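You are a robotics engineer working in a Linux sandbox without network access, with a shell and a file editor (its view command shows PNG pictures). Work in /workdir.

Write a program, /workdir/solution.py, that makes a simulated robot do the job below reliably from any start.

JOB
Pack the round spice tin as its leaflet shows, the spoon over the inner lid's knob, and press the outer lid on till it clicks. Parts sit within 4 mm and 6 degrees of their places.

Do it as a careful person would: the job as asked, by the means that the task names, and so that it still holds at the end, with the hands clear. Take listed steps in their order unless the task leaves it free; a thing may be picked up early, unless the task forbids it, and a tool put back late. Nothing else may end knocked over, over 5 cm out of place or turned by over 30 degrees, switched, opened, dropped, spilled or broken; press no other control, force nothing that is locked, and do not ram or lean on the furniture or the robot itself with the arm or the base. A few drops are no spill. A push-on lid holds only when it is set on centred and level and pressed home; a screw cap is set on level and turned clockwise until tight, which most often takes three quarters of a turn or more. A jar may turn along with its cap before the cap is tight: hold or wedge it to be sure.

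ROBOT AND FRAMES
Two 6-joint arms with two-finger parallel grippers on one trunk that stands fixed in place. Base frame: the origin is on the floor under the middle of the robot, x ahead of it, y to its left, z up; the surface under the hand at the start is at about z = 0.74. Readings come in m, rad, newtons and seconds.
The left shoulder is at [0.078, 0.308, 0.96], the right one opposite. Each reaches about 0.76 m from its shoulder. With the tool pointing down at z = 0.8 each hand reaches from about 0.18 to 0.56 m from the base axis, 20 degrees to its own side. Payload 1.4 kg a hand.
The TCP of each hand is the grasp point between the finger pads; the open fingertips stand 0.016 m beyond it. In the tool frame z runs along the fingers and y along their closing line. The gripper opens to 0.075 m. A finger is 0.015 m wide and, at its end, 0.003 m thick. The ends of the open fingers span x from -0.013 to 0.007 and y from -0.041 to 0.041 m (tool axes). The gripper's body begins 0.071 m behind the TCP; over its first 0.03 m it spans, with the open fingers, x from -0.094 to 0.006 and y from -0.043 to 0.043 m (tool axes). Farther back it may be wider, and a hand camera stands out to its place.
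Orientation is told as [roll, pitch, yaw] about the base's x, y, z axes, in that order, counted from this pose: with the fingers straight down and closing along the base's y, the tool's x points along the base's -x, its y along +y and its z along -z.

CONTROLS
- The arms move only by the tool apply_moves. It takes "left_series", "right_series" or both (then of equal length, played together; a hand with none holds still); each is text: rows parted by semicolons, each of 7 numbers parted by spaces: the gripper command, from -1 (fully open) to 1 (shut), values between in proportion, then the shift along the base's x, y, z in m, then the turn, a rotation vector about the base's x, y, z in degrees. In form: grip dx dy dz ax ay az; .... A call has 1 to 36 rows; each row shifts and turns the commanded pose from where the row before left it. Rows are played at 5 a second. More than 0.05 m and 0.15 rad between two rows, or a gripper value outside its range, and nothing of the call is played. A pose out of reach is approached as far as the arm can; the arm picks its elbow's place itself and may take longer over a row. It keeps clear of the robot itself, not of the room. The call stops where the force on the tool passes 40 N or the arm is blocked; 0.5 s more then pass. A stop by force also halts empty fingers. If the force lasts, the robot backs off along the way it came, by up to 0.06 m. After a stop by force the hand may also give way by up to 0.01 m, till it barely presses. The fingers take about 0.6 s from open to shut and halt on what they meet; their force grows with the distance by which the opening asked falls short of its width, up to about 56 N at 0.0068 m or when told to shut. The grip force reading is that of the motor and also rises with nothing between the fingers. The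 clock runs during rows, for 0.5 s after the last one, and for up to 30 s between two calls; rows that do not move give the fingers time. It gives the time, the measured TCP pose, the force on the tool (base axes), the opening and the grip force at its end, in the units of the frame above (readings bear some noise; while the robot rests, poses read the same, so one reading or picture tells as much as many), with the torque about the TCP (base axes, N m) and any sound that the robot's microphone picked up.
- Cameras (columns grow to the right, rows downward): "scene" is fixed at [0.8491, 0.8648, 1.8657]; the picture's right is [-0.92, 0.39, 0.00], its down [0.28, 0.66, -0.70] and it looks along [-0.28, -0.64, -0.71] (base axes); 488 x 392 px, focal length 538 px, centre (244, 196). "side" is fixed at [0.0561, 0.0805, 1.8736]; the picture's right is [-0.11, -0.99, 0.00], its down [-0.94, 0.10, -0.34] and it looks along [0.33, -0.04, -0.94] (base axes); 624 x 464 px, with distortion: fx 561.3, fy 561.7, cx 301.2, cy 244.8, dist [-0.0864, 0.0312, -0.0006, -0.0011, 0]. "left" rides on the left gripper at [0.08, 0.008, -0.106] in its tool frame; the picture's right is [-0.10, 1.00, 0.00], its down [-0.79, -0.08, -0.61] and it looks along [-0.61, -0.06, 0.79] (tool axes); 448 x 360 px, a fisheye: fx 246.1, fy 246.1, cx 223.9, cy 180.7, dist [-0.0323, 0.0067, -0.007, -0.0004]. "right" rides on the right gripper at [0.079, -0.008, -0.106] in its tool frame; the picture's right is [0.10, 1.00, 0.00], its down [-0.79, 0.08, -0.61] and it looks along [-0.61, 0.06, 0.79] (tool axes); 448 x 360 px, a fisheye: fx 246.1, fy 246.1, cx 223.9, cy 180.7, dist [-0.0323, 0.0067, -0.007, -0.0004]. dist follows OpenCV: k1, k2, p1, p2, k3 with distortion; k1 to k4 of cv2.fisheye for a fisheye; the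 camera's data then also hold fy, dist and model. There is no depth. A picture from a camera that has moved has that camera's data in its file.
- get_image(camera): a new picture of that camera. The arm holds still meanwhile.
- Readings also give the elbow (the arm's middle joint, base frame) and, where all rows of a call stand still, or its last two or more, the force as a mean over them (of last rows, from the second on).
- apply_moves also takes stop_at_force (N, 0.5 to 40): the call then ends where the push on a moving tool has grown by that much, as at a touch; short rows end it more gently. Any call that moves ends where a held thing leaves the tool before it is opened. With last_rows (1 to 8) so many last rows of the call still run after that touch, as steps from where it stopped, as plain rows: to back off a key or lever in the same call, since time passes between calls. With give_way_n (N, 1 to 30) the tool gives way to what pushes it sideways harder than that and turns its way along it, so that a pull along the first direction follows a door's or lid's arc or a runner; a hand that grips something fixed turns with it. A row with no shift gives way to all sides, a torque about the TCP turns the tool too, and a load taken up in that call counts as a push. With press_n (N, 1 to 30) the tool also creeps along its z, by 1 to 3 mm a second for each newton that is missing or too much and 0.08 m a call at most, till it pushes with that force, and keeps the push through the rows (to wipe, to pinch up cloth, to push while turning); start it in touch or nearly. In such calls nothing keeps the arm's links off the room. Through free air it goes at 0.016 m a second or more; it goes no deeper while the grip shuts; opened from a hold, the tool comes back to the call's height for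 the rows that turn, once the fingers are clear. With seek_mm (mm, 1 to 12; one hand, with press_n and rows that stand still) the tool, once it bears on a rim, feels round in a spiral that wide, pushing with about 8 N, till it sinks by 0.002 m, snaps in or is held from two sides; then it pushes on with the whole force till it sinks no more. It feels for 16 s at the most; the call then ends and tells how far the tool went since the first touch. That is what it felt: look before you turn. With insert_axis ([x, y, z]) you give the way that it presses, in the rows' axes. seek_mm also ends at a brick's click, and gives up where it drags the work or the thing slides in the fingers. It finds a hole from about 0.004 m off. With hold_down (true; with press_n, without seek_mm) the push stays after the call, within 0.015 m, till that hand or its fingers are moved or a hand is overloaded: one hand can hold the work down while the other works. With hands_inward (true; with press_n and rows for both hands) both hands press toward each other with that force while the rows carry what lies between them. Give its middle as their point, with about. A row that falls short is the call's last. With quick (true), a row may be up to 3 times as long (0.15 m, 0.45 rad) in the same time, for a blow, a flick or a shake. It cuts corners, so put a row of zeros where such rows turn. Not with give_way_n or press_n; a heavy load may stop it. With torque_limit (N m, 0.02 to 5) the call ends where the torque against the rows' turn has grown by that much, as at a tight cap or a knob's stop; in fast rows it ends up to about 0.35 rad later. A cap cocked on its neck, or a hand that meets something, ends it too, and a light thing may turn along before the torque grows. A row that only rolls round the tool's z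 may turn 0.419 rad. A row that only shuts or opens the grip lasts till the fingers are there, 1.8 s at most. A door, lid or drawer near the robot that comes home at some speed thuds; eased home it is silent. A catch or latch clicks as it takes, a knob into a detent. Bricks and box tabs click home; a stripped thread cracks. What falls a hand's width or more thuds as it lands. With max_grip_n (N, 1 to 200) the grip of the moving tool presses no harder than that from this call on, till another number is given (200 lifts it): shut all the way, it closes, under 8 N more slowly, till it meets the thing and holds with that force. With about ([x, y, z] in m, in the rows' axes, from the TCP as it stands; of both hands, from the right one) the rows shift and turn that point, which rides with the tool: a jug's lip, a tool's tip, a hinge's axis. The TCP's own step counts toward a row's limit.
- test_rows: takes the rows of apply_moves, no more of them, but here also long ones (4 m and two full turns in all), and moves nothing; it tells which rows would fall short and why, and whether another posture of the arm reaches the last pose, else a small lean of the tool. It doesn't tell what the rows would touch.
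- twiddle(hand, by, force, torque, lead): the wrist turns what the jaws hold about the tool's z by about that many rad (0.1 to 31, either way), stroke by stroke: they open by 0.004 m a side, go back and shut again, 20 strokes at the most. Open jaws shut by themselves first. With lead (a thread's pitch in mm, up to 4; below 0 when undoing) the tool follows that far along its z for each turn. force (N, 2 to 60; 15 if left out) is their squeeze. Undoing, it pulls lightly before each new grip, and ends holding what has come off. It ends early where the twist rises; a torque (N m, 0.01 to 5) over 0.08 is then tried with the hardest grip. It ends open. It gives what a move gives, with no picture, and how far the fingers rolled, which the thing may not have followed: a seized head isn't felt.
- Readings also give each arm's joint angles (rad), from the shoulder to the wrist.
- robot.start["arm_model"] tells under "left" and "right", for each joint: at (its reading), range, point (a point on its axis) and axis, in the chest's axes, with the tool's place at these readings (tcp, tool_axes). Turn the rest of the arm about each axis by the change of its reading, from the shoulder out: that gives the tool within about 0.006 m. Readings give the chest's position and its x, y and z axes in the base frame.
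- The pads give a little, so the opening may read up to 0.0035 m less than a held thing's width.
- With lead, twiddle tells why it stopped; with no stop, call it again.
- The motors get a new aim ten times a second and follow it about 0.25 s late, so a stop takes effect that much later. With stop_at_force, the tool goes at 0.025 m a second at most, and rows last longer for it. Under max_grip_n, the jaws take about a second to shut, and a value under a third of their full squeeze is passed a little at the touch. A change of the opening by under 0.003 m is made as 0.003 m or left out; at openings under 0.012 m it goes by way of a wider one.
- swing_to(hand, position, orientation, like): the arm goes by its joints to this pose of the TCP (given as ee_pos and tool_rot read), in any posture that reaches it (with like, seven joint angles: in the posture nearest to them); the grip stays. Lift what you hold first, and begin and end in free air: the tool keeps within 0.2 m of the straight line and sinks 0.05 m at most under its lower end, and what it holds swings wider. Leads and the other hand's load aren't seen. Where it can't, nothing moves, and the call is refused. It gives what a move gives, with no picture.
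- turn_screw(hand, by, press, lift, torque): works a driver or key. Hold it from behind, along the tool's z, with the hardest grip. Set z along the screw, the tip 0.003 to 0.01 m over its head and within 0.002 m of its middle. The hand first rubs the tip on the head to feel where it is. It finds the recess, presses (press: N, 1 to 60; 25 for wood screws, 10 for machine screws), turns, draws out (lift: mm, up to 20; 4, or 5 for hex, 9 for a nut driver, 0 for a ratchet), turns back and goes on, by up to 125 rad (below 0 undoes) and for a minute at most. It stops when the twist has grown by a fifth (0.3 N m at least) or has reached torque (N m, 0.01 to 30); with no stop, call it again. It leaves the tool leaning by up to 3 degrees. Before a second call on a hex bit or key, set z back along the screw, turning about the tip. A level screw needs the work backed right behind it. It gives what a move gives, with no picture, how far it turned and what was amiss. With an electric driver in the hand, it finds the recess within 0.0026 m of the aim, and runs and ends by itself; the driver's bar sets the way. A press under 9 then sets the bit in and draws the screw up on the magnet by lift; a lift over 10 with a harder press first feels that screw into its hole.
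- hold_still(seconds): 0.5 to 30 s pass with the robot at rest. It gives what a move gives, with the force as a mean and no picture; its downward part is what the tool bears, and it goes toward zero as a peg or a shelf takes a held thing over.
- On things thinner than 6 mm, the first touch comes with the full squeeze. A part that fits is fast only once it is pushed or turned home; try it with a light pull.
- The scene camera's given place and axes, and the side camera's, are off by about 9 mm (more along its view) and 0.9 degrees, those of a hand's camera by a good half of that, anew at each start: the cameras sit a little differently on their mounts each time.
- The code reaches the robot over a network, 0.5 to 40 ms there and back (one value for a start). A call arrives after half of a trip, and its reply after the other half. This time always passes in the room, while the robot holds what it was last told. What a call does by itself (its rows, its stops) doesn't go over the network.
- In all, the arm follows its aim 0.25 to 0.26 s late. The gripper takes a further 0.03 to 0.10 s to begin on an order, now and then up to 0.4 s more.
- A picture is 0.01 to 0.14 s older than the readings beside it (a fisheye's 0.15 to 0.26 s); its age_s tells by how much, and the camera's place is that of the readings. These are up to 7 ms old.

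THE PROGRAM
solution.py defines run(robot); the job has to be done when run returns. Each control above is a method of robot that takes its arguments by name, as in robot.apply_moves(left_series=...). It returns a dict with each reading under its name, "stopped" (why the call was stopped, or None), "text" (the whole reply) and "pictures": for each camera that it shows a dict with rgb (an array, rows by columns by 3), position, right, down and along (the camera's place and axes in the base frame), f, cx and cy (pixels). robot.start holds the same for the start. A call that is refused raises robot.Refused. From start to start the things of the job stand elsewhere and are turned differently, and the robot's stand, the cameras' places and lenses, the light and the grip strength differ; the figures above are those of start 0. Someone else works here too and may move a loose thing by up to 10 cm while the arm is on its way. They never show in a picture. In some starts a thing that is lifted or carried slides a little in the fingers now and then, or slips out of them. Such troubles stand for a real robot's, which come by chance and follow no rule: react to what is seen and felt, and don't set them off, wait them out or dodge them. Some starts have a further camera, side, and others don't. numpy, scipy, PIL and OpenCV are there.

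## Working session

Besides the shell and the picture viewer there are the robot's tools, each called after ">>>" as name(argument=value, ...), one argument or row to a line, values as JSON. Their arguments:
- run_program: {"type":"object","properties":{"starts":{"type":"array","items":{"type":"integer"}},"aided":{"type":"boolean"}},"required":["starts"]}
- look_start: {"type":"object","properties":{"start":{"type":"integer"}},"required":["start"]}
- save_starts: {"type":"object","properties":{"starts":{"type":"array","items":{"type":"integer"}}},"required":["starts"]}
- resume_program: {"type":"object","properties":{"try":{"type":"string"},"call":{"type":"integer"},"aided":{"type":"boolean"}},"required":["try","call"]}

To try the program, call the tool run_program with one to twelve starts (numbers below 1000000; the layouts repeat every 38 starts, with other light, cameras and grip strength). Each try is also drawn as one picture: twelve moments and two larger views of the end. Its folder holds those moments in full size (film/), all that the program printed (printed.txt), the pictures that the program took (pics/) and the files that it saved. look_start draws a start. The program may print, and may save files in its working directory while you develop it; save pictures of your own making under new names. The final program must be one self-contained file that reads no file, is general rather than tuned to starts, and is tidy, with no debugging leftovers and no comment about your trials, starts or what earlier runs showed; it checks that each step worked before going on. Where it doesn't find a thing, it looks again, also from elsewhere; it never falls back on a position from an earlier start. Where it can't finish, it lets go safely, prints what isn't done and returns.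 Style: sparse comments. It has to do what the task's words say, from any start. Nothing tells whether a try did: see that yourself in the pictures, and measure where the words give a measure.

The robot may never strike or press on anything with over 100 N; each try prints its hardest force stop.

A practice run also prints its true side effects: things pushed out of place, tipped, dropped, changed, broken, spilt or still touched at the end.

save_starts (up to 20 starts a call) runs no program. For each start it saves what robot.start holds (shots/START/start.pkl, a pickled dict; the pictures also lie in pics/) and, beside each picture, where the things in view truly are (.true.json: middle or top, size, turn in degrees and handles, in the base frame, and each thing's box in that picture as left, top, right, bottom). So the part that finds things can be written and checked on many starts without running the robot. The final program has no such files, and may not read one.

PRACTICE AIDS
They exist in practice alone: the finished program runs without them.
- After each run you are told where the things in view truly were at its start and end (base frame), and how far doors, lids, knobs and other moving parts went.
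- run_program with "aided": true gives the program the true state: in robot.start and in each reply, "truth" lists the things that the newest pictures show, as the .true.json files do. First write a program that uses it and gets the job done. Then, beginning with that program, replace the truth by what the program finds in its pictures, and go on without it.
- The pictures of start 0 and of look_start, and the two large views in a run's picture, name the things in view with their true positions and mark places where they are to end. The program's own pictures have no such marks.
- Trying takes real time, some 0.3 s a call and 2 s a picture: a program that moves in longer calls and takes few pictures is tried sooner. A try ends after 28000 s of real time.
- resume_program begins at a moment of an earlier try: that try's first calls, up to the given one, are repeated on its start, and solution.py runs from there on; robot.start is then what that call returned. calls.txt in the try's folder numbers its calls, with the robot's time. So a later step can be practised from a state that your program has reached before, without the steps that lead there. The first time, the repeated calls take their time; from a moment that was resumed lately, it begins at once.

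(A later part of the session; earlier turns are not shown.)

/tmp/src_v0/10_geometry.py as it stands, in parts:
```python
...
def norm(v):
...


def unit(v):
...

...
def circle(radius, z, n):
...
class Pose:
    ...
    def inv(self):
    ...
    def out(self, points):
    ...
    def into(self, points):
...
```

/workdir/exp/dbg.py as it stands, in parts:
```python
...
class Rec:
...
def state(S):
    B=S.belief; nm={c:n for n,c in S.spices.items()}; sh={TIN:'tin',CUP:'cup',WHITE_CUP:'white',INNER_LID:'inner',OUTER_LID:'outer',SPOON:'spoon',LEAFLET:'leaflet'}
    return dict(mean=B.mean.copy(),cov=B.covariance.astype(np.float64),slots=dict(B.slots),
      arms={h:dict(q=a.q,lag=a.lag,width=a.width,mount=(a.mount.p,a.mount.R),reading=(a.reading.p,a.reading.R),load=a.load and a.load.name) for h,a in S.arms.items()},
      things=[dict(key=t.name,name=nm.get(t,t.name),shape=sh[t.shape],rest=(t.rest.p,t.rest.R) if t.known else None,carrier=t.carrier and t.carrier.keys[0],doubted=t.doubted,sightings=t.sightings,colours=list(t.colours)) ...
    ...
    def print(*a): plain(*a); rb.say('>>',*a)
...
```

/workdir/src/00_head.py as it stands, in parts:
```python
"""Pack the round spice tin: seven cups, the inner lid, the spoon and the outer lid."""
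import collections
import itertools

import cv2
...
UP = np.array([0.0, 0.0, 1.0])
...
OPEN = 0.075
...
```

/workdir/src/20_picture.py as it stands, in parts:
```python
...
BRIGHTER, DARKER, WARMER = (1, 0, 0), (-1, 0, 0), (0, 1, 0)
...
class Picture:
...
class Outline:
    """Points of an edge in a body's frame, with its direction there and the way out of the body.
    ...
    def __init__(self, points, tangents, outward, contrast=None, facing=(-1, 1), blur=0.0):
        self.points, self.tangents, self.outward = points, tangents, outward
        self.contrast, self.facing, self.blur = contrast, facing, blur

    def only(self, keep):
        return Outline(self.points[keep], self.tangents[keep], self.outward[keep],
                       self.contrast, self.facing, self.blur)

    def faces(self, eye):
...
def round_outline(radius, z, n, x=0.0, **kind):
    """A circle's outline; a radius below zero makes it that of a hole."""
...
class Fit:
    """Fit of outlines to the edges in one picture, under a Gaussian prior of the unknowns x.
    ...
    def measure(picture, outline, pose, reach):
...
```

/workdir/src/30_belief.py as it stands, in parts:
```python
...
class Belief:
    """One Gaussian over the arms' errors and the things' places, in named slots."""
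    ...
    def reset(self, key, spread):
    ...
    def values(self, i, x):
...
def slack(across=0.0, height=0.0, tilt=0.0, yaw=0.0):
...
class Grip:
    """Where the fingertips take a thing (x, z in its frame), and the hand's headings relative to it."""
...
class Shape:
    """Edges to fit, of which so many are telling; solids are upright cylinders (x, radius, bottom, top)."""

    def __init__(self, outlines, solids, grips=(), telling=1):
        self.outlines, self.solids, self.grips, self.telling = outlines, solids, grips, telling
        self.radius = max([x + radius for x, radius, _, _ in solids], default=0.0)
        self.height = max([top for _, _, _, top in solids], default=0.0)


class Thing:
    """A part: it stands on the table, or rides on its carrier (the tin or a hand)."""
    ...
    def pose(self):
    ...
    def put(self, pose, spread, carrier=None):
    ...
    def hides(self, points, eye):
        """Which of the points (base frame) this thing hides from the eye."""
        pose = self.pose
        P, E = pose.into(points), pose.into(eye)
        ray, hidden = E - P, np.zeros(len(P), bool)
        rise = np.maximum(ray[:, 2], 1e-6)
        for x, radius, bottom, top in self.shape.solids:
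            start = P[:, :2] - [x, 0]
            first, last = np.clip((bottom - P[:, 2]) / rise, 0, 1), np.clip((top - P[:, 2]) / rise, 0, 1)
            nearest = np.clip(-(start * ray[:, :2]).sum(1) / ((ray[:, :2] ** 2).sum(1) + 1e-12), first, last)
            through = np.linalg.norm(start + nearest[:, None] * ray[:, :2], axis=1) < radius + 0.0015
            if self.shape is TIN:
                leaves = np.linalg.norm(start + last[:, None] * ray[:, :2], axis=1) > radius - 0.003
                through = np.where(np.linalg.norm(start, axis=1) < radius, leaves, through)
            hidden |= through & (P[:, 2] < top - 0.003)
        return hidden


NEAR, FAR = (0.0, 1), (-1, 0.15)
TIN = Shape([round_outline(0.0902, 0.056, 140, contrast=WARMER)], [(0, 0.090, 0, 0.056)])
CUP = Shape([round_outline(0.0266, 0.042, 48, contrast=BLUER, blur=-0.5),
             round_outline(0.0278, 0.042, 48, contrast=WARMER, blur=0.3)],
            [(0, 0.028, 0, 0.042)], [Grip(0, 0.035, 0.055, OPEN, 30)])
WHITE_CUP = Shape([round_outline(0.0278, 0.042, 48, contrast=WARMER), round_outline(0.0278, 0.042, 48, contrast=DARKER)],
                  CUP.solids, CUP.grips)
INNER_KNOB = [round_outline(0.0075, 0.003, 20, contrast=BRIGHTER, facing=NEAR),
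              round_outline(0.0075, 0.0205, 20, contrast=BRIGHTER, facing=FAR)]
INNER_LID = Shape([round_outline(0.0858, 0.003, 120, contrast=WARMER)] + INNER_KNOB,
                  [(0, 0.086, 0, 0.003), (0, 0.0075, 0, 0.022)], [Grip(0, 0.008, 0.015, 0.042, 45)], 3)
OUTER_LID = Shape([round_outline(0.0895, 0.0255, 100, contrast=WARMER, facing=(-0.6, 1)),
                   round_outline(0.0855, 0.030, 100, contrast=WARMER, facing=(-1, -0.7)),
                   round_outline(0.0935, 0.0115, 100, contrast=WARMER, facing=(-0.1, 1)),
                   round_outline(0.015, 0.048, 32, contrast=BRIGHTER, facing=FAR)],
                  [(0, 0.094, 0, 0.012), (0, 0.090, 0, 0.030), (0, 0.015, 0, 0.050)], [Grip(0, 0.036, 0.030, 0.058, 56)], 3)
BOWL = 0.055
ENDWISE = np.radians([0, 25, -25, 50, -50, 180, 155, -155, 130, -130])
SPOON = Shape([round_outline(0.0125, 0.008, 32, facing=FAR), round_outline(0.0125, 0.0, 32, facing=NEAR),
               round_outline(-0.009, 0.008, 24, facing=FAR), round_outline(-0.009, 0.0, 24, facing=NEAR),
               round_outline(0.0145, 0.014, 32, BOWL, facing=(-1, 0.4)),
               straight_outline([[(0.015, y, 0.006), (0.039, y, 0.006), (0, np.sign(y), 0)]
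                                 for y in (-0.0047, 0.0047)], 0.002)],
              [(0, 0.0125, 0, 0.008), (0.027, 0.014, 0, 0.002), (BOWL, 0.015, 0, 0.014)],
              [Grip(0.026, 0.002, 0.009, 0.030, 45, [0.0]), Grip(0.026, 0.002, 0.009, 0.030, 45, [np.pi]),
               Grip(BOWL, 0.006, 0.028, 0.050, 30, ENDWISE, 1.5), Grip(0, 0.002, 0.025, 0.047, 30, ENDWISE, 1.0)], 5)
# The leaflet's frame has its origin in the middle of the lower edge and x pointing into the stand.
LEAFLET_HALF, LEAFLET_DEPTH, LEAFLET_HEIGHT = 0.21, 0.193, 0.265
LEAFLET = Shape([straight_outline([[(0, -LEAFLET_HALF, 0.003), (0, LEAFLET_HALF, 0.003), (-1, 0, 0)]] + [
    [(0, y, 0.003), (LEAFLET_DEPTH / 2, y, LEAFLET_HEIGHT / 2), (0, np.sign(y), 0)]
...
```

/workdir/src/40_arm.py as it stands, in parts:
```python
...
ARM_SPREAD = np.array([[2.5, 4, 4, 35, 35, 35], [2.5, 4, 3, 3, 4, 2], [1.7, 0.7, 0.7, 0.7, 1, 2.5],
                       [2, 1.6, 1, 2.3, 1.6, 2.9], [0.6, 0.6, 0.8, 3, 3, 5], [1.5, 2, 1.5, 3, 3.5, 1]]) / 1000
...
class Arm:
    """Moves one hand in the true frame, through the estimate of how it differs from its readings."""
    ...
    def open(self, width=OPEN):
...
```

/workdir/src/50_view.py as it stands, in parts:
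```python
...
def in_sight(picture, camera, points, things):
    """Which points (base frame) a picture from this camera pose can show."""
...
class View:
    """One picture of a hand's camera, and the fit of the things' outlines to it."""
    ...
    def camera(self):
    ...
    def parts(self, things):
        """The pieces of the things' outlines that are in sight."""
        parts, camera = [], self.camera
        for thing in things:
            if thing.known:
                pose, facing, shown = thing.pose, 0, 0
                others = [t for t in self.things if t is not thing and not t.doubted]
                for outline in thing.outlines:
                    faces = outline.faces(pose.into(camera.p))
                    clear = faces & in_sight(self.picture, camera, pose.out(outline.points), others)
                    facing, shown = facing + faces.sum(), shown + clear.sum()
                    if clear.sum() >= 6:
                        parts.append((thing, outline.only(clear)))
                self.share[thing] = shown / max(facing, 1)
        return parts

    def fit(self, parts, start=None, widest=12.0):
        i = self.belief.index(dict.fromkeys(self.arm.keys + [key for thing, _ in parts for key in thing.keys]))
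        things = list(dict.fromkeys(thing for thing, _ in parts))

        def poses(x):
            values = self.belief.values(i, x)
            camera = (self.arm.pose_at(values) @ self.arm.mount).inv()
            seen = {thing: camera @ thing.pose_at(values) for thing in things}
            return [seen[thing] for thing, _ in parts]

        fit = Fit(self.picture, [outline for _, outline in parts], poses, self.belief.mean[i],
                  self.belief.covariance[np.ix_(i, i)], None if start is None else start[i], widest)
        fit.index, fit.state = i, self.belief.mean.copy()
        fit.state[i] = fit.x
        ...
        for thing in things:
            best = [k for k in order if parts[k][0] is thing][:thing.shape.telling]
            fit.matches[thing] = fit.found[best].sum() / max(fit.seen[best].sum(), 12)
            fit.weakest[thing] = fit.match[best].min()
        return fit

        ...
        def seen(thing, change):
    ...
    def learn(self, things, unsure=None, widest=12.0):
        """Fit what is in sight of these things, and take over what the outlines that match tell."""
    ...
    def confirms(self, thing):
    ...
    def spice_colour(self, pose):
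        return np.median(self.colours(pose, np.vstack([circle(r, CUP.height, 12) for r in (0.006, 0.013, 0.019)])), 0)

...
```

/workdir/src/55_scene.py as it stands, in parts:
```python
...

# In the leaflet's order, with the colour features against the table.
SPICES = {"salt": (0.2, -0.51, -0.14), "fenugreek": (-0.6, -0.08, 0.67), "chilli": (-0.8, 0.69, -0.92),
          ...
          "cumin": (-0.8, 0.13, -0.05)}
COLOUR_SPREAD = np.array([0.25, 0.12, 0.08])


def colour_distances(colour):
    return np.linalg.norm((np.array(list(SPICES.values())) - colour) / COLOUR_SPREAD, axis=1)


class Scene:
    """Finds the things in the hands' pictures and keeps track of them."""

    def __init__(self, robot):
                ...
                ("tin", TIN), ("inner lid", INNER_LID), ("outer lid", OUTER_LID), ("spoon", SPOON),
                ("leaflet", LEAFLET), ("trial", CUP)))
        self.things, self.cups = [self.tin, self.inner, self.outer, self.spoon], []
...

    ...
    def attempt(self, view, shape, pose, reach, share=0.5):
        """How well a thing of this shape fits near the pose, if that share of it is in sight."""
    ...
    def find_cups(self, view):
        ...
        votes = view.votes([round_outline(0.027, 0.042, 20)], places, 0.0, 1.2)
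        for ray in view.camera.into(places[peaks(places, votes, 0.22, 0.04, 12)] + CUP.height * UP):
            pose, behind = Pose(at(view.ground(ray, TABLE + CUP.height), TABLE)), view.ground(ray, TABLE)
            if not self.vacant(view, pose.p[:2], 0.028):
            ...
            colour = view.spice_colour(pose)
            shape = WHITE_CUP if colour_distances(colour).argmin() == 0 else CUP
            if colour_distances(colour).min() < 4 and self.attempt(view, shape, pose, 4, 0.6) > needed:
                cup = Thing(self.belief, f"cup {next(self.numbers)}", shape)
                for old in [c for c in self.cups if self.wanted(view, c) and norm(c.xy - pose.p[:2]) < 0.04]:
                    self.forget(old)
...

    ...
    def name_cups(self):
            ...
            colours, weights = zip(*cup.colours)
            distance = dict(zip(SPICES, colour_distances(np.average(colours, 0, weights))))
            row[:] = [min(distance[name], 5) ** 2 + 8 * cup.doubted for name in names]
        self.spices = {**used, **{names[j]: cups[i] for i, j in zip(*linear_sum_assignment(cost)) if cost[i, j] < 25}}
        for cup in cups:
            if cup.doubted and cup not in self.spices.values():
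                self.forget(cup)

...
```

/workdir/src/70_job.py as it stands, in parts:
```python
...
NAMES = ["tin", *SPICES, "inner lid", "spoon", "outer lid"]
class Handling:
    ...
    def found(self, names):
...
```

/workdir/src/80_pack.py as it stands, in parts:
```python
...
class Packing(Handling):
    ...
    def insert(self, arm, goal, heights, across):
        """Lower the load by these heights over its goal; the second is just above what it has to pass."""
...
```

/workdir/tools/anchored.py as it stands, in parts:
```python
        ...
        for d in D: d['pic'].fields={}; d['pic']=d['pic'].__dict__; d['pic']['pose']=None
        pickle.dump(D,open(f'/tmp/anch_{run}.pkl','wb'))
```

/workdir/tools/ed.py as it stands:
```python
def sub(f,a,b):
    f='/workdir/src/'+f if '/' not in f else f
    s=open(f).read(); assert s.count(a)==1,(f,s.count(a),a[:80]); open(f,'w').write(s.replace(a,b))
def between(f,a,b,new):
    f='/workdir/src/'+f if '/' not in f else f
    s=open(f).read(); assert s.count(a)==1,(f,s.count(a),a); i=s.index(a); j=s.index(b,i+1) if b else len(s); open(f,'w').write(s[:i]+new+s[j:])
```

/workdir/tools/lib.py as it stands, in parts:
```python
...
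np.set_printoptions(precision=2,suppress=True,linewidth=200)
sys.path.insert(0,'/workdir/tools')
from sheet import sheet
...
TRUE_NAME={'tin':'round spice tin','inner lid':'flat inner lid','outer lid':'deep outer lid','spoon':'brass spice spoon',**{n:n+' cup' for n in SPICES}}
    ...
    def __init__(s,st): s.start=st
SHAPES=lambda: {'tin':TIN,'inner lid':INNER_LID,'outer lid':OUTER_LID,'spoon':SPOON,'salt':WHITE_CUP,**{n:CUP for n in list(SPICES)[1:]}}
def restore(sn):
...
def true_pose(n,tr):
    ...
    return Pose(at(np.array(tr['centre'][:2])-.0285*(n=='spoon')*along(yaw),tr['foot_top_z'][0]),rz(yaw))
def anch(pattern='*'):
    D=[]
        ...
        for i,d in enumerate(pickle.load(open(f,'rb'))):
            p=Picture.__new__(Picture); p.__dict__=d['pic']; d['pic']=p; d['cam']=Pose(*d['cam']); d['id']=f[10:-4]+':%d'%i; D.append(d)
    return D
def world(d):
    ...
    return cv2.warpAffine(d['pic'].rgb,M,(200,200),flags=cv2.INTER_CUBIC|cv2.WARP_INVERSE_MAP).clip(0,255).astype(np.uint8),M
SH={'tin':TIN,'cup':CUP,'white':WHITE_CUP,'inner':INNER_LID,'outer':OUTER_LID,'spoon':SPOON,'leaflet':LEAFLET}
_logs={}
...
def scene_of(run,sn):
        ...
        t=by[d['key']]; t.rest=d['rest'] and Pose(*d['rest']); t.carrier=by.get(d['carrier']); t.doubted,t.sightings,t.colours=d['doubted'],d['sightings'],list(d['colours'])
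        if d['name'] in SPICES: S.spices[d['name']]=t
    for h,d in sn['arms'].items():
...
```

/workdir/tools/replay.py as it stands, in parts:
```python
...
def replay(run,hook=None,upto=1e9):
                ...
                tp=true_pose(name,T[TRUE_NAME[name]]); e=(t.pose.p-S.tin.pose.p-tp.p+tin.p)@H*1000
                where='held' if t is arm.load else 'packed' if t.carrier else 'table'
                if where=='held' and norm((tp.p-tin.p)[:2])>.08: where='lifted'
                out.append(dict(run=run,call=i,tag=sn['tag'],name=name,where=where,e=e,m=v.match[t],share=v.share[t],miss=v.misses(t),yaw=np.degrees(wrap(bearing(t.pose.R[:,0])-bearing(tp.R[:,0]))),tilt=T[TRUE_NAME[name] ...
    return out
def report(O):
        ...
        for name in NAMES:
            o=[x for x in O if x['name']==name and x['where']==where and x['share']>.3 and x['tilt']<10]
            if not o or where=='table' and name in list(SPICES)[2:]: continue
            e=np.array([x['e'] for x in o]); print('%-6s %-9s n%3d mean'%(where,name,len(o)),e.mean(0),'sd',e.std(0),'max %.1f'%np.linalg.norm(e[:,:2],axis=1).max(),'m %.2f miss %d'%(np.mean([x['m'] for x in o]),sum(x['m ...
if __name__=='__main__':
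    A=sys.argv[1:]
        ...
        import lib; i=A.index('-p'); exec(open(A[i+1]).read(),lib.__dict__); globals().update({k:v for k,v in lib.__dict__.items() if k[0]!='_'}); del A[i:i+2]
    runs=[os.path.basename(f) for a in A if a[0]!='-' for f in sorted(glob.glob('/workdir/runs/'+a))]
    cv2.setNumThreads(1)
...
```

View /workdir/view/a.png

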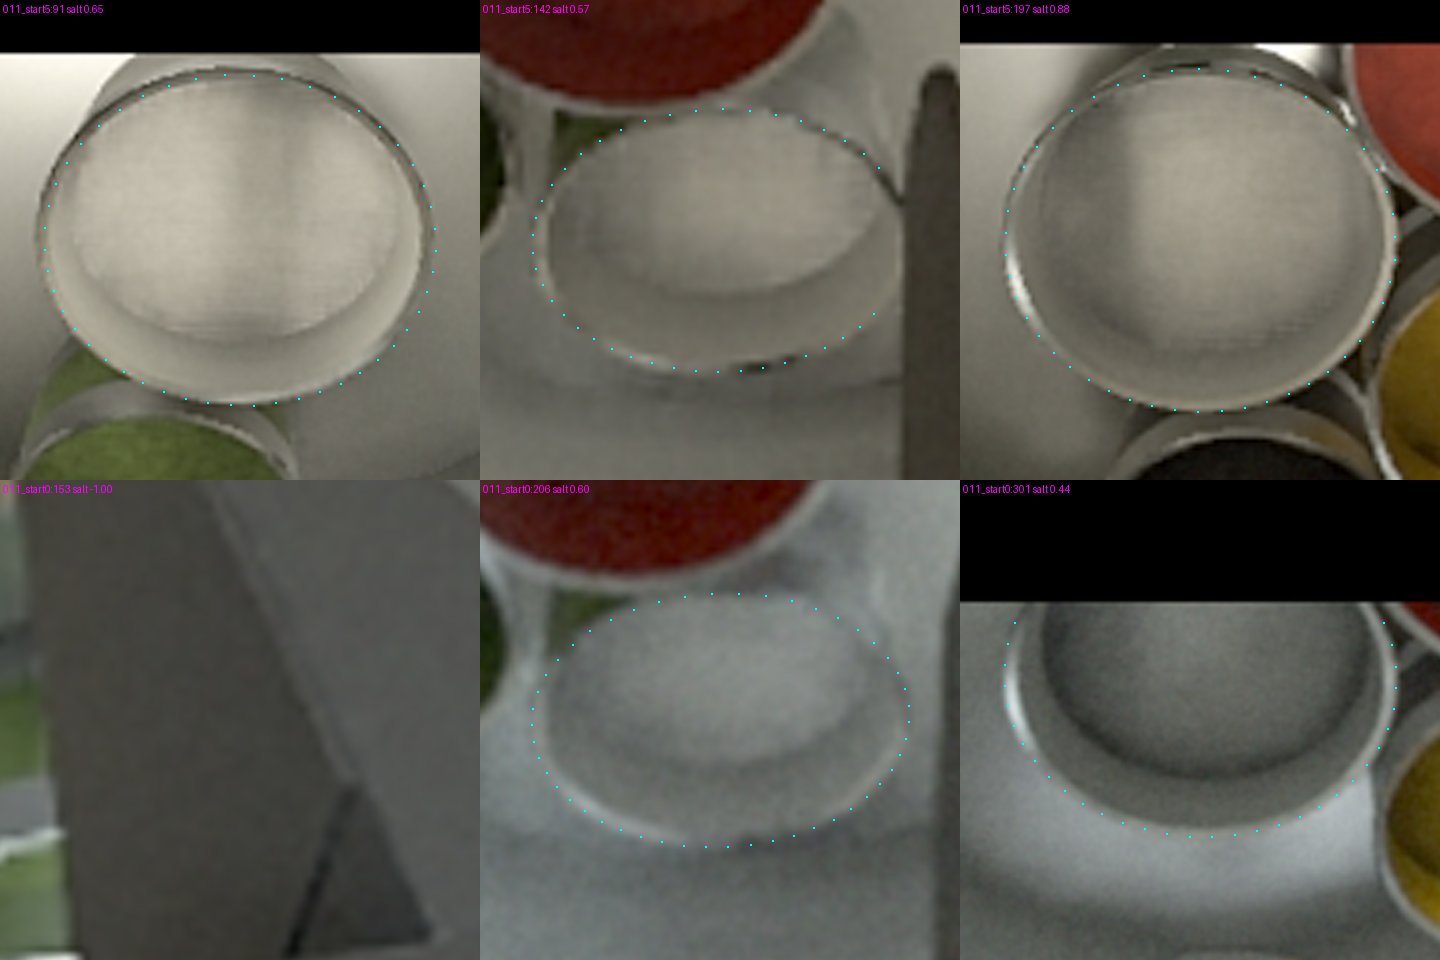

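```bash
cd /workdir && cat > tools/collect.py <<'E'
"""collect.py runs: store anchored views (camera fitted with all static things at their true places)"""
from replay import *
def one(run):
    D=[]
    def hook(S,v,sn):
        T=sn['truth']; B=Belief(); arm=v.arm; a=Arm.__new__(Arm); a.__dict__=dict(arm.__dict__); a.belief=B; B.reset(a.hand,np.ones(36)); i=S.belief.slots[a.hand]
        B.mean[:]=S.belief.mean[i]; B.covariance[:]=S.belief.covariance[np.ix_(i,i)]+np.diag((ARM_SPREAD*[[0],[0],[0],[.7],[0],[0]]).ravel()**2); B.covariance[30:33,30:33]+=np.eye(3)*.002**2
        W={}; held=sn['target'] if arm.load else None
        for n in NAMES:
            if TRUE_NAME[n] in T:
                t=W[n]=Thing(B,n,SHAPES()[n]); t.put(true_pose(n,T[TRUE_NAME[n]]),slack(.0003,.0002))
        w=View(a,v.picture,list(W.values())); st=[t for n,t in W.items() if n!=held and TRUE_NAME[n] in sn['fresh'] and T[TRUE_NAME[n]]['tilt']<1]; w.learn(st)
        if sum(w.confirms(t) for t in st)>=1:
            p=v.picture; D.append(dict(pic=dict(p.__dict__,fields={}),cam=(w.camera.p,w.camera.R),T={k:x for k,x in T.items() if k in sn['fresh']},held=held,call=sn['call'],tag=sn['tag'],ok=[t.name for t in st if w.confirms(t)],est=(v.camera.p,v.camera.R)))
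    replay(run,hook); pickle.dump(D,open(f'/tmp/anch_{run}.pkl','wb')); return len(D)
if __name__=='__main__':
    runs=[os.path.basename(f) for a in sys.argv[1:] for f in sorted(glob.glob('/workdir/runs/'+a))]; cv2.setNumThreads(1)
    with mp.Pool(2) as p: print(p.map(one,runs,1))
E
export OMP_NUM_THREADS=1 OPENBLAS_NUM_THREADS=1; time python3 tools/collect.py '011_*'; ls -la /tmp/anch_011*; free -g
cat > tools/t_edge.py <<'E'
from lib import *
def offsets(D,n,o,keep=lambda d,W:True,far=.25,reach=2.5):
    R=[]
    for d in D:
        W=d.setdefault('W',None) or world(d); d['W']=W
        if n not in W or not keep(d,W) or d['T'][TRUE_NAME[n]]['tilt']>2: continue
        t=W[n]; pose=t.pose; eye=pose.into(d['cam'].p)
        if norm(eye)>far: continue
        clear=o.faces(eye)&in_sight(d['pic'],d['cam'],pose.out(o.points),[x for k,x in W.items() if k!=n])
        if clear.sum()<4: continue
        q=o.only(clear); P=d['cam'].inv()@pose; J,normal,off,w,seen=Fit.measure(d['pic'],q,P,reach)
        dr=(J[:,:3]*(q.outward@P.R.T)).sum(1)/1000; dz=J[:,:3]@P.R[:,2]/1000; h=unit(eye*[1,1,0])
        R.append(np.c_[off,w,dr,dz,q.outward@h,(unit(eye-q.points)*q.outward).sum(1),np.full(len(w),norm(eye))])
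    return np.vstack(R) if R else np.zeros((0,7))
def table(R,label,col=4,bins=(-1,-.7,-.25,.25,.7,1.01)):
    s='%-22s'%label
    for a,b in zip(bins,bins[1:]):
        r=R[(R[:,col]>=a)&(R[:,col]<b)]; g=r[r[:,1]>.25]
        if len(g)>15: m=np.median(g[:,0]); s+=' | %5.2f sd%.2f f%.2f'%(m,1.48*np.median(abs(g[:,0]-m)),((abs(g[:,0]-m)<.9).sum()/len(r)))
        else: s+=' | %18s'%''
    print(s,len(R))
if __name__=='__main__':
    D=anch('011*'); OWN={'salt':None,'fenugreek':(.4,-.3,-.7),'chilli':(.3,-.6,.4),'turmeric':(0,-.5,-.35),'pepper':(1,0,0),'coriander':(.6,-1.3,-.5),'cumin':(.8,-.6,-.1)}
    for n,c in OWN.items():
        for lab,keep in (('held',lambda d,W:d['held']==n),('table',lambda d,W:d['held']!=n and W[n].pose.p[2]<.742),('tin',lambda d,W:d['held']!=n and W[n].pose.p[2]>.742)):
            table(offsets(D,n,round_outline(.0266,.042,48,contrast=c),keep),f'{n} {lab} in')
            if lab!='tin': table(offsets(D,n,round_outline(.028,.0315,48,contrast=c and tuple(-x for x in c),facing=(.25,1)),keep),f'   band')
E
python3 tools/t_edge.py
```

```text
[194, 118, 117, 81]
-rw-r--r-- 1 agent agent 1158242366 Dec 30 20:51 /tmp/anch_011_start0.pkl
-rw-r--r-- 1 agent agent  704509194 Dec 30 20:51 /tmp/anch_011_start2.pkl
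-rw-r--r-- 1 agent agent  698545076 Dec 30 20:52 /tmp/anch_011_start5.pkl
-rw-r--r-- 1 agent agent  483596567 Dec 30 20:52 /tmp/anch_011_start9.pkl
               total        used        free      shared  buff/cache   available
Mem:               3           0           2           0           1           3
Swap:              0           0           0
salt held in           |  0.90 sd0.65 f0.72 |  0.65 sd0.85 f0.45 |                    | -0.74 sd0.92 f0.66 | -0.62 sd0.97 f0.67 1080
   band                |                    |                    |                    | -1.71 sd0.74 f0.69 | -1.48 sd0.70 f0.71 446
salt table in          |  1.20 sd0.54 f0.73 |  0.41 sd1.58 f0.30 |  1.04 sd1.28 f0.52 |  0.11 sd1.21 f0.52 |  0.93 sd0.97 f0.61 528
   band                |                    |                    |                    |                    | -1.07 sd0.58 f0.84 129
salt tin in            |  0.21 sd1.48 f0.40 |  0.26 sd1.88 f0.29 |  0.22 sd1.68 f0.30 |  0.75 sd1.18 f0.46 |  0.72 sd1.13 f0.46 5973
fenugreek held in      |  0.40 sd1.12 f0.56 |  0.14 sd1.34 f0.45 |                    | -1.75 sd1.00 f0.54 | -2.15 sd0.86 f0.46 1879
   band                |                    |                    |                    | -2.47 sd0.64 f0.72 | -2.33 sd0.71 f0.49 669
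fenugreek table in     | -0.86 sd0.27 f0.89 | -1.04 sd0.34 f0.94 | -1.05 sd0.45 f0.96 | -0.92 sd0.44 f0.96 | -0.67 sd0.47 f0.90 1008
   band                |                    |                    |                    | -1.38 sd0.43 f0.93 | -0.98 sd0.31 f0.97 248
fenugreek tin in       | -0.82 sd0.34 f0.74 | -1.09 sd0.53 f0.72 | -1.30 sd0.65 f0.69 | -1.24 sd0.76 f0.62 | -0.87 sd0.74 f0.52 3499
chilli held in         |  0.40 sd1.02 f0.63 | -0.15 sd0.90 f0.70 |                    | -1.93 sd0.96 f0.50 | -1.99 sd0.91 f0.41 996
   band                |                    |                    |                    |                    | -1.85 sd1.10 f0.43 333
chilli table in        | -0.93 sd0.57 f0.97 | -0.99 sd0.43 f0.95 | -1.31 sd0.44 f0.99 | -1.18 sd0.43 f0.99 | -0.71 sd0.59 f0.89 768
   band                |                    |                    |                    |                    | -1.06 sd0.45 f0.97 193
chilli tin in          | -1.19 sd0.28 f0.66 | -1.37 sd0.26 f0.63 | -1.35 sd0.44 f0.68 | -1.26 sd0.40 f0.63 | -1.24 sd0.44 f0.52 2445
turmeric held in       | -0.18 sd0.72 f0.70 | -0.53 sd0.61 f0.81 |                    | -1.75 sd0.85 f0.55 | -1.93 sd1.34 f0.36 804
   band                |                    |                    |                    |                    | -2.28 sd0.64 f0.77 224
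turmeric table in      | -1.62 sd0.32 f0.96 | -1.54 sd0.50 f0.83 | -1.22 sd0.65 f0.77 | -1.02 sd0.63 f0.76 | -0.91 sd0.55 f0.85 1347
   band                |                    |                    |                    |                    | -0.94 sd0.56 f0.90 201
turmeric tin in        | -1.29 sd0.34 f0.78 | -1.19 sd0.43 f0.75 | -1.31 sd0.47 f0.73 | -1.44 sd0.49 f0.71 | -1.40 sd0.44 f0.60 4071
pepper held in         |  1.95 sd0.98 f0.58 |  0.08 sd0.79 f0.75 |                    | -1.90 sd1.16 f0.46 | -2.18 sd1.12 f0.26 824
   band                |                    |                    |                    | -2.29 sd0.69 f0.65 | -1.94 sd0.71 f0.58 379
pepper table in        | -0.76 sd0.40 f0.89 | -0.95 sd0.46 f0.97 | -1.01 sd0.40 f0.91 | -0.84 sd0.58 f0.86 | -0.53 sd0.50 f0.89 908
   band                |                    |                    |                    | -1.04 sd0.54 f0.88 | -0.48 sd0.31 f0.91 249
pepper tin in          | -0.43 sd0.32 f0.76 | -0.72 sd0.30 f0.72 | -1.24 sd0.46 f0.75 | -1.42 sd0.84 f0.66 | -1.07 sd0.85 f0.54 4100
coriander held in      |  1.92 sd1.44 f0.43 |  0.42 sd1.05 f0.50 |                    | -2.48 sd0.75 f0.51 | -2.42 sd0.64 f0.21 1766
   band                |                    |                    |                    | -2.69 sd0.67 f0.14 | -2.01 sd0.90 f0.23 735
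coriander table in     | -0.93 sd0.69 f0.72 | -0.96 sd0.45 f0.82 | -1.07 sd0.48 f0.83 | -1.06 sd0.58 f0.69 | -0.68 sd0.66 f0.62 1158
   band                |                    |                    |                    |  1.88 sd0.94 f0.33 |  0.02 sd1.30 f0.23 302
coriander tin in       | -0.88 sd0.40 f0.87 | -1.00 sd0.45 f0.73 | -1.06 sd0.38 f0.58 | -0.91 sd0.91 f0.35 | -0.30 sd1.26 f0.41 1142
cumin held in          |  1.85 sd1.12 f0.49 |  0.18 sd0.94 f0.65 |                    | -2.02 sd1.07 f0.59 | -2.43 sd0.81 f0.39 561
   band                |                    |                    |                    | -2.48 sd0.60 f0.61 | -2.50 sd0.50 f0.50 225
cumin table in         | -0.70 sd0.27 f0.94 | -0.80 sd0.30 f0.98 | -0.93 sd0.34 f0.96 | -0.68 sd0.44 f0.89 | -0.41 sd0.64 f0.79 1800
   band                |                    |                    |                    | -1.23 sd0.33 f0.89 | -0.95 sd0.45 f0.93 555
cumin tin in           | -0.57 sd0.35 f0.11 | -0.73 sd0.62 f0.11 | -1.13 sd0.85 f0.10 | -1.07 sd0.70 f0.07 | -0.84 sd1.60 f0.04 855
real	1m59.976s
user	3m37.639s
sys	0m3.995s
```

```bash
cd /workdir && export OMP_NUM_THREADS=1 OPENBLAS_NUM_THREADS=1; df -h /tmp | tail -1; python3 - <<'E'
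import sys; sys.path.insert(0,'/workdir/tools')
from ed import *
import pickle,glob,numpy as np
for f in glob.glob('/tmp/anch_*.pkl'):
    D=pickle.load(open(f,'rb'))
    for d in D:
        p=d['pic']; p['rgb8']=p.pop('rgb').astype(np.uint8); p.pop('smooth'); p.pop('level'); p['fields']={}
    pickle.dump(D,open(f,'wb')); del D
sub('/workdir/tools/lib.py',"p=Picture.__new__(Picture); p.__dict__=d['pic']","p=Lazy.__new__(Lazy); p.__dict__=d['pic']")
sub('/workdir/tools/lib.py',"def anch(pattern","""class Lazy(Picture):
    last=[None]
    def __getattr__(s,n):
        if n not in('rgb','smooth','level'): raise AttributeError(n)
        if s.last[0] is not s: rgb=s.rgb8.astype(np.float32); s.last[:]=[s,dict(rgb=rgb,smooth=cv2.GaussianBlur(rgb,(0,0),.7),level=cv2.GaussianBlur(rgb,(0,0),3.)+14)]
        return s.last[1][n]
def anch(pattern""")
sub('/workdir/tools/collect.py',"pic=dict(p.__dict__,fields={})","pic=dict({k:x for k,x in p.__dict__.items() if k not in('rgb','smooth','level')},fields={},rgb8=p.rgb.astype(np.uint8))")
E
cat > tools/t_e2.py <<'E'
from t_edge import *
D=anch('011*'); OWN={'fenugreek':(.4,-.3,-.7),'chilli':(.3,-.6,.4),'turmeric':(0,-.5,-.35),'pepper':(1,0,0),'coriander':(.6,-1.3,-.5),'cumin':(.8,-.6,-.1)}
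def reg(R,cols,lab):
    R=R[R[:,1]>.25]; A=np.c_[R[:,2],R[:,3],np.ones(len(R))][:,cols]; w=np.ones(len(R))
    for _ in range(10): x=np.linalg.lstsq(A*w[:,None],R[:,0]*w,rcond=None)[0]; r=R[:,0]-A@x; w=1/(1+(r/.6)**2)
    print(lab,len(R),x,'sd %.2f'%(1.48*np.median(abs(r))))
B=[];B2=[]
for n,c in OWN.items():
    keep=lambda d,W:d['held']!=n
    R=offsets(D,n,round_outline(.026,.042,48,contrast=c),keep,.45); reg(R,[0,1,2],n+' in dr dz blur')
    if n!='coriander':
        keep=lambda d,W:d['held']!=n and W[n].pose.p[2]<.742
        B.append(offsets(D,n,round_outline(.028,.0325,48,contrast=tuple(-x for x in c),facing=(.25,1)),keep,.4))
        B2.append(offsets(D,n,round_outline(.028,.0155,48,contrast=c,facing=(.25,1)),keep,.4))
reg(np.vstack(B),[0,1],'band top'); reg(np.vstack(B2),[0,1],'band low')
print([(d['id'],d['call'],d['held']) for d in D if TRUE_NAME['cumin'] in d['T'] and d['held']!='cumin' and d['T'][TRUE_NAME['cumin']]['foot_top_z'][0]>.742])
for c in (WARMER,DARKER,BRIGHTER,None): table(offsets(D,'tin',round_outline(.0902,.056,140,contrast=c),far=.35),'tin '+str(c))
for c in (WARMER,DARKER,BRIGHTER,None): table(offsets(D,'tin',round_outline(.0885,.056,140,contrast=c),far=.35),'tin in '+str(c))
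E
python3 tools/t_e2.py
```

```text
/dev/vda        252G  9.3G   72G  12% /
fenugreek in dr dz blur 8286 [ 0.44 -0.02 -0.74] sd 0.46
chilli in dr dz blur 6694 [ 0.23 -0.11 -0.62] sd 0.37
turmeric in dr dz blur 8257 [ 0.47  0.02 -1.14] sd 0.46
pepper in dr dz blur 7194 [ 0.41  0.22 -0.69] sd 0.49
coriander in dr dz blur 6930 [ 0.63  0.53 -1.21] sd 0.67
cumin in dr dz blur 8738 [ 0.74  0.17 -1.  ] sd 0.42
band top 5740 [-1.3  -1.95] sd 0.35
band low 6173 [-1.73 -1.96] sd 0.36
[('011_start0:163', 586, None), ('011_start0:164', 589, None), ('011_start0:165', 591, None), ('011_start0:166', 595, 'inner lid'), ('011_start0:167', 597, 'inner lid'), ('011_start0:168', 600, 'inner lid'), ('011_start0:169', 606, 'inner lid'), ('011_start0:170', 611, 'inner lid'), ('011_start0:171', 613, 'inner lid'), ('011_start0:172', 615, 'inner lid'), ('011_start0:173', 623, 'inner lid'), ('011_start0:174', 627, 'inner lid'), ('011_start0:175', 633, 'inner lid'), ('011_start0:176', 635, 'inner lid'), ('011_start0:177', 637, 'inner lid'), ('011_start0:178', 645, 'inner lid'), ('011_start0:179', 649, 'inner lid'), ('011_start0:180', 651, 'inner lid'), ('011_start0:181', 653, 'inner lid'), ('011_start0:182', 658, None), ('011_start0:183', 661, None), ('011_start0:184', 663, None), ('011_start0:185', 667, 'spoon'), ('011_start0:186', 669, 'spoon'), ('011_start0:187', 671, 'spoon'), ('011_start0:188', 677, 'spoon'), ('011_start0:189', 679, 'spoon'), ('011_start0:190', 686, None), ('011_start0:191', 689, None), ('011_start0:192', 691, None), ('011_start0:193', 727, None), ('011_start5:86', 282, None), ('011_start5:87', 285, None), ('011_start5:88', 287, None), ('011_start5:89', 291, 'inner lid'), ('011_start5:90', 293, 'inner lid'), ('011_start5:91', 295, 'inner lid'), ('011_start5:92', 297, 'inner lid'),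 ('011_start5:93', 299, 'inner lid'), ('011_start5:94', 305, None), ('011_start5:95', 308, None), ('011_start5:96', 310, None), ('011_start5:97', 314, 'spoon'), ('011_start5:98', 316, 'spoon'), ('011_start5:99', 324, None), ('011_start5:100', 327, None), ('011_start5:101', 329, None), ('011_start5:102', 337, 'spoon'), ('011_start5:103', 339, 'spoon'), ('011_start5:104', 344, 'spoon'), ('011_start5:105', 348, 'spoon'), ('011_start5:106', 354, 'spoon'), ('011_start5:107', 356, 'spoon'), ('011_start5:108', 364, 'spoon'), ('011_start5:109', 367, 'spoon'), ('011_start5:110', 370, 'spoon'), ('011_start5:111', 372, 'spoon'), ('011_start5:112', 377, None), ('011_start5:113', 380, None), ('011_start5:114', 382, None), ('011_start5:115', 408, 'outer lid'), ('011_start5:116', 411, None)]
tin (0, 1, 0)          |  0.03 sd0.78 f0.66 |  0.02 sd0.55 f0.78 | -0.21 sd0.52 f0.86 | -0.28 sd0.67 f0.83 |  0.11 sd0.52 f0.88 29971
tin (-1, 0, 0)         |  0.90 sd0.98 f0.20 |  0.63 sd2.17 f0.06 |  0.06 sd0.69 f0.12 | -0.33 sd1.08 f0.21 |  0.09 sd0.59 f0.60 29971
tin (1, 0, 0)          | -0.79 sd0.99 f0.64 | -0.71 sd1.04 f0.60 | -1.49 sd1.32 f0.46 | -1.54 sd1.62 f0.36 | -1.99 sd1.10 f0.35 29971
tin None               | -0.32 sd0.86 f0.71 | -0.37 sd0.66 f0.76 | -0.60 sd0.78 f0.71 | -0.46 sd0.84 f0.66 |  0.11 sd0.49 f0.86 29971
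tin in (0, 1, 0)       |  0.97 sd0.71 f0.67 |  1.43 sd0.71 f0.71 |  1.53 sd0.59 f0.81 |  1.78 sd0.64 f0.79 |  2.26 sd0.74 f0.74 29963
tin in (-1, 0, 0)      |  1.40 sd0.95 f0.19 |  1.47 sd1.82 f0.06 |  1.78 sd0.60 f0.12 |  1.67 sd1.10 f0.20 |  1.37 sd1.89 f0.26 29963
tin in (1, 0, 0)       |  0.09 sd1.22 f0.53 |  0.40 sd1.21 f0.53 | -0.26 sd0.85 f0.68 | -0.36 sd0.78 f0.70 | -0.42 sd0.92 f0.48 29963
tin in None            |  0.33 sd1.21 f0.54 |  0.62 sd1.21 f0.55 | -0.13 sd1.04 f0.61 | -0.33 sd0.78 f0.72 | -0.25 sd0.96 f0.65 29963
```

```bash
cd /workdir && export OMP_NUM_THREADS=1 OPENBLAS_NUM_THREADS=1; python3 - <<'E'
import sys; sys.path.insert(0,'/workdir/tools')
from ed import *
between('30_belief.py','NEAR, FAR =','INNER_KNOB =','''NEAR, FAR = (0.0, 1), (-1, 0.15)
TIN = Shape([round_outline(0.0902, 0.056, 140, contrast=WARMER)], [(0, 0.090, 0, 0.056)])
# In the leaflet's order: the colour features against the table, and the contrast from the spice to steel.
SPICES = {"salt": ((0.2, -0.51, -0.14), None),
          "fenugreek": ((-0.6, -0.08, 0.67), (0.4, -0.3, -0.7)),
          "chilli": ((-0.8, 0.69, -0.92), (0.3, -0.6, 0.4)),
          "turmeric": ((-0.5, 1.16, 1.0), (0.1, -0.5, -0.35)),
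          "pepper": ((-1.15, -0.43, -0.16), (1, 0, 0)),
          "coriander": ((-0.2, -0.08, 0.05), (0.8, -1, -0.4)),
          "cumin": ((-0.8, 0.13, -0.05), (0.8, -0.6, -0.1))}
CUP_RADIUS, CUP_HEIGHT = 0.028, 0.042
CUP_GRIP = Grip(0, 0.035, 0.055, OPEN, 30)


def cup_shape(to_steel):
    """The rim from inside and outside, and the edges of the coloured band."""
    if to_steel is None:
        rim = [round_outline(0.0278, CUP_HEIGHT, 48, contrast=contrast) for contrast in (WARMER, DARKER)]
        to_steel = (-0.5, 1, 0)
    else:
        rim = [round_outline(0.0265, CUP_HEIGHT, 48, contrast=to_steel, blur=-0.85),
               round_outline(0.0278, CUP_HEIGHT, 48, contrast=WARMER, facing=(-1, 0))]
    band = [round_outline(0.0267, z, 40, contrast=tuple(sign * c for c in to_steel), facing=(0.3, 1))
            for z, sign in ((0.0306, -1), (0.014, 1))]
    return Shape(rim, [(0, CUP_RADIUS, 0, CUP_HEIGHT)], [CUP_GRIP], hints=band)


CUPS = {name: cup_shape(to_steel) for name, (_, to_steel) in SPICES.items()}
''')
sub('30_belief.py','''    """Edges to fit, of which so many are telling; solids are upright cylinders (x, radius, bottom, top)."""

    def __init__(self, outlines, solids, grips=(), telling=1):
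        self.outlines, self.solids, self.grips, self.telling = outlines, solids, grips, telling
''','''    """Edges to fit, of which so many are telling; hints help the fit but do not tell the thing from others.

    The solids are upright cylinders (x, radius, bottom, top).
    """

    def __init__(self, outlines, solids, grips=(), telling=1, hints=()):
        self.outlines, self.solids, self.grips, self.telling = outlines + list(hints), solids, grips, telling
        for hint in hints:
            hint.tells = False
''')
sub('30_belief.py','P[:, 2] < top - 0.003','P[:, 2] < top - 0.002')
sub('20_picture.py','''        self.contrast, self.facing, self.blur = contrast, facing, blur

    def only(self, keep):
        return Outline(self.points[keep], self.tangents[keep], self.outward[keep],
                       self.contrast, self.facing, self.blur)
''','''        self.contrast, self.facing, self.blur, self.tells = contrast, facing, blur, True

    def only(self, keep):
        part = copy.copy(self)
        part.points, part.tangents, part.outward = self.points[keep], self.tangents[keep], self.outward[keep]
        return part
''')
sub('00_head.py','import collections\n','import collections\nimport copy\n')
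sub('50_view.py','''                    facing, shown = facing + faces.sum(), shown + clear.sum()
''','''                    facing, shown = facing + faces.sum() * outline.tells, shown + clear.sum() * outline.tells
''')
sub('50_view.py','''            best = [k for k in order if parts[k][0] is thing][:thing.shape.telling]
            fit.matches[thing] = fit.found[best].sum() / max(fit.seen[best].sum(), 12)
            fit.weakest[thing] = fit.match[best].min()
''','''            best = [k for k in order if parts[k][0] is thing and parts[k][1].tells][:thing.shape.telling]
            fit.matches[thing] = fit.found[best].sum() / max(fit.seen[best].sum(), 12)
            fit.weakest[thing] = min(fit.match[best], default=0.0)
''')
sub('50_view.py','circle(r, CUP.height, 12)','circle(r, CUP_HEIGHT, 12)')
between('55_scene.py',"# In the leaflet's order, with","class Scene",'''COLOUR_SPREAD = np.array([0.25, 0.12, 0.08])


def colour_distances(colour):
    return {name: norm((usual - colour) / COLOUR_SPREAD) for name, (usual, _) in SPICES.items()}


''')
sub('55_scene.py','("trial", CUP)','("trial", TIN)')
sub('55_scene.py','12)] + CUP.height * UP','12)] + CUP_HEIGHT * UP')
sub('55_scene.py','TABLE + CUP.height','TABLE + CUP_HEIGHT')
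sub('55_scene.py','''            shape = WHITE_CUP if colour_distances(colour).argmin() == 0 else CUP
            if colour_distances(colour).min() < 4 and self.attempt(view, shape, pose, 4, 0.6) > needed:
                cup = Thing(self.belief, f"cup {next(self.numbers)}", shape)
''','''            name, distance = min(colour_distances(colour).items(), key=lambda item: item[1])
            if distance < 4 and self.attempt(view, CUPS[name], pose, 4, 0.6) > needed:
                cup = Thing(self.belief, f"cup {next(self.numbers)}", CUPS[name])
''')
sub('55_scene.py','dict(zip(SPICES, colour_distances(np.average(colours, 0, weights))))','colour_distances(np.average(colours, 0, weights))')
sub('55_scene.py','''        for cup in cups:
            if cup.doubted and''','''        for name, cup in self.spices.items():
            cup.shape = CUPS[name]
        for cup in cups:
            if cup.doubted and''')
L='/workdir/tools/lib.py'
sub(L,"'salt':WHITE_CUP,**{n:CUP for n in list(SPICES)[1:]}}","**CUPS}")
sub(L,"'cup':CUP,'white':WHITE_CUP,","'cup':CUPS['cumin'],'white':CUPS['salt'],**CUPS,")
sub(L,"if d['name'] in SPICES: S.spices[d['name']]=t","if d['name'] in SPICES: S.spices[d['name']]=t; t.shape=CUPS[d['name']]")
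sub('/workdir/exp/dbg.py',"CUP:'cup',WHITE_CUP:'white',","**{s:n for n,s in CUPS.items()},")
R='/workdir/tools/replay.py'
sub(R,"where='held' if t is arm.load","Z=t.pose.out(np.vstack([circle(r,z,24)+[x,0,0] for x,r,b,top in t.shape.solids for z in (b,top)])); lo=Z[:,2].min()-t.pose.p[2]; e[2]+=lo*1000; mid=(t.pose.R[:,2]*t.shape.height/2*[1,1,0])@H*1000*(name in SPICES); e+=mid\n                where='held' if t is arm.load")
sub(R,"z=(tp.p-tin.p)[2]*1000,","z=(tp.p-tin.p)[2]*1000,etilt=np.degrees(np.arccos(min(1,t.pose.R[2,2]))),")
sub(R,"'yaw %.1f'%np.abs","'tilt %.1f est %.1f'%(np.mean([x['tilt'] for x in o]),np.mean([x['etilt'] for x in o])) if where=='held' else '','yaw %.1f'%np.abs")
sub(R,"and x['tilt']<10]","and x['tilt']<10 and norm(x['e'])<20]")
E
grep -n "CUP\b" src/*.py tools/t_find.py tools/t_plan.py | cut -c1-140; time python3 tools/replay.py '011_*'
```

```text
tools/t_plan.py:8:        c=Thing(S.belief,n,CUP); c.put(true_pose(n,T[TRUE_NAME[n]]),slack()); S.things.append(c); S.cups.append(c); S.spic
held   salt      n 26 mean [ 0.3   0.14 -0.39] sd [0.34 0.35 0.43] max 1.0 m 0.75 miss 0 tilt 1.2 est 0.6 
held   fenugreek n 22 mean [-0.33  0.34  1.08] sd [1.08 0.44 1.43] max 2.5 m 0.86 miss 0 tilt 1.0 est 0.6 
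held   chilli    n 20 mean [-0.29 -0.19  0.9 ] sd [0.41 0.29 0.62] max 1.4 m 0.86 miss 0 tilt 1.2 est 0.9 
held   turmeric  n 20 mean [-0.02 -0.52  0.16] sd [0.32 0.3  0.33] max 1.1 m 0.87 miss 0 tilt 1.2 est 1.3 
held   pepper    n 22 mean [-2.29  0.31  3.03] sd [0.42 0.27 0.82] max 2.9 m 0.76 miss 0 tilt 0.9 est 0.7 
held   coriander n 42 mean [-2.22 -0.03  3.66] sd [0.47 0.53 0.53] max 3.4 m 0.89 miss 0 tilt 1.1 est 0.4 
held   cumin     n 12 mean [-1.47 -0.79  3.36] sd [0.51 0.22 0.85] max 2.5 m 0.76 miss 0 tilt 1.1 est 0.6 
held   inner lid n 19 mean [-1.6  -0.08  2.4 ] sd [1.41 0.67 1.46] max 5.7 m 0.77 miss 0 tilt 0.5 est 0.6 
held   spoon     n 13 mean [-1.1  -0.45  1.38] sd [0.53 0.41 1.15] max 2.2 m 0.81 miss 0 tilt 0.7 est 0.6 yaw 1.3
held   outer lid n 12 mean [-0.86  1.43  2.21] sd [0.72 1.18 2.35] max 3.5 m 0.60 miss 0 tilt 1.3 est 1.5 
packed salt      n242 mean [ 0.03 -0.07  0.44] sd [0.61 0.75 0.16] max 4.7 m 0.58 miss 68  
packed fenugreek n148 mean [-0.09 -0.46  0.  ] sd [0.48 0.48 0.11] max 1.3 m 0.90 miss 8  
packed chilli    n 94 mean [-0.46 -0.29 -0.13] sd [0.48 0.62 0.31] max 2.1 m 0.89 miss 8  
packed turmeric  n118 mean [-0.27  0.04 -0.35] sd [0.35 0.4  0.44] max 1.4 m 0.93 miss 6  
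packed pepper    n 85 mean [-0.31 -0.06  0.12] sd [0.32 0.57 0.19] max 1.7 m 0.87 miss 6  
packed coriander n 40 mean [-0.31 -0.5   0.44] sd [0.47 0.67 0.13] max 1.5 m 0.60 miss 4  
packed cumin     n 16 mean [-0.85 -0.47  0.36] sd [0.61 0.85 0.12] max 1.6 m 0.44 miss 8  
packed inner lid n 25 mean [-0.59 -0.67  0.74] sd [1.08 0.67 0.2 ] max 2.3 m 0.52 miss 8  
packed spoon     n  2 mean [-0.27  0.22  0.45] sd [1.01 0.8  0.07] max 1.4 m 0.95 miss 0  yaw 0.5
packed outer lid n  2 mean [ 1.17  1.34 -0.32] sd [0.52 1.03 0.01] max 2.5 m 0.66 miss 0  
table  tin       n353 mean [ 0.    0.   -0.28] sd [0.   0.   0.11] max 0.0 m 0.83 miss 2  
table  salt      n 11 mean [ 0.33 -0.28  0.29] sd [1.15 0.2  0.27] max 2.6 m 0.90 miss 0  
table  fenugreek n 46 mean [-0.51  0.24  0.45] sd [1.   0.52 0.23] max 1.9 m 0.91 miss 0  
table  inner lid n 73 mean [ 0.41 -0.64  0.4 ] sd [0.57 0.84 0.28] max 2.3 m 0.99 miss 0  
table  spoon     n137 mean [0.   0.11 0.56] sd [0.67 0.78 0.29] max 2.1 m 0.81 miss 0  yaw 16.5
table  outer lid n108 mean [-0.46 -0.8  -0.02] sd [0.85 0.94 0.19] max 2.8 m 0.86 miss 0  
real	1m41.571s
user	2m54.606s
sys	0m2.072s
```

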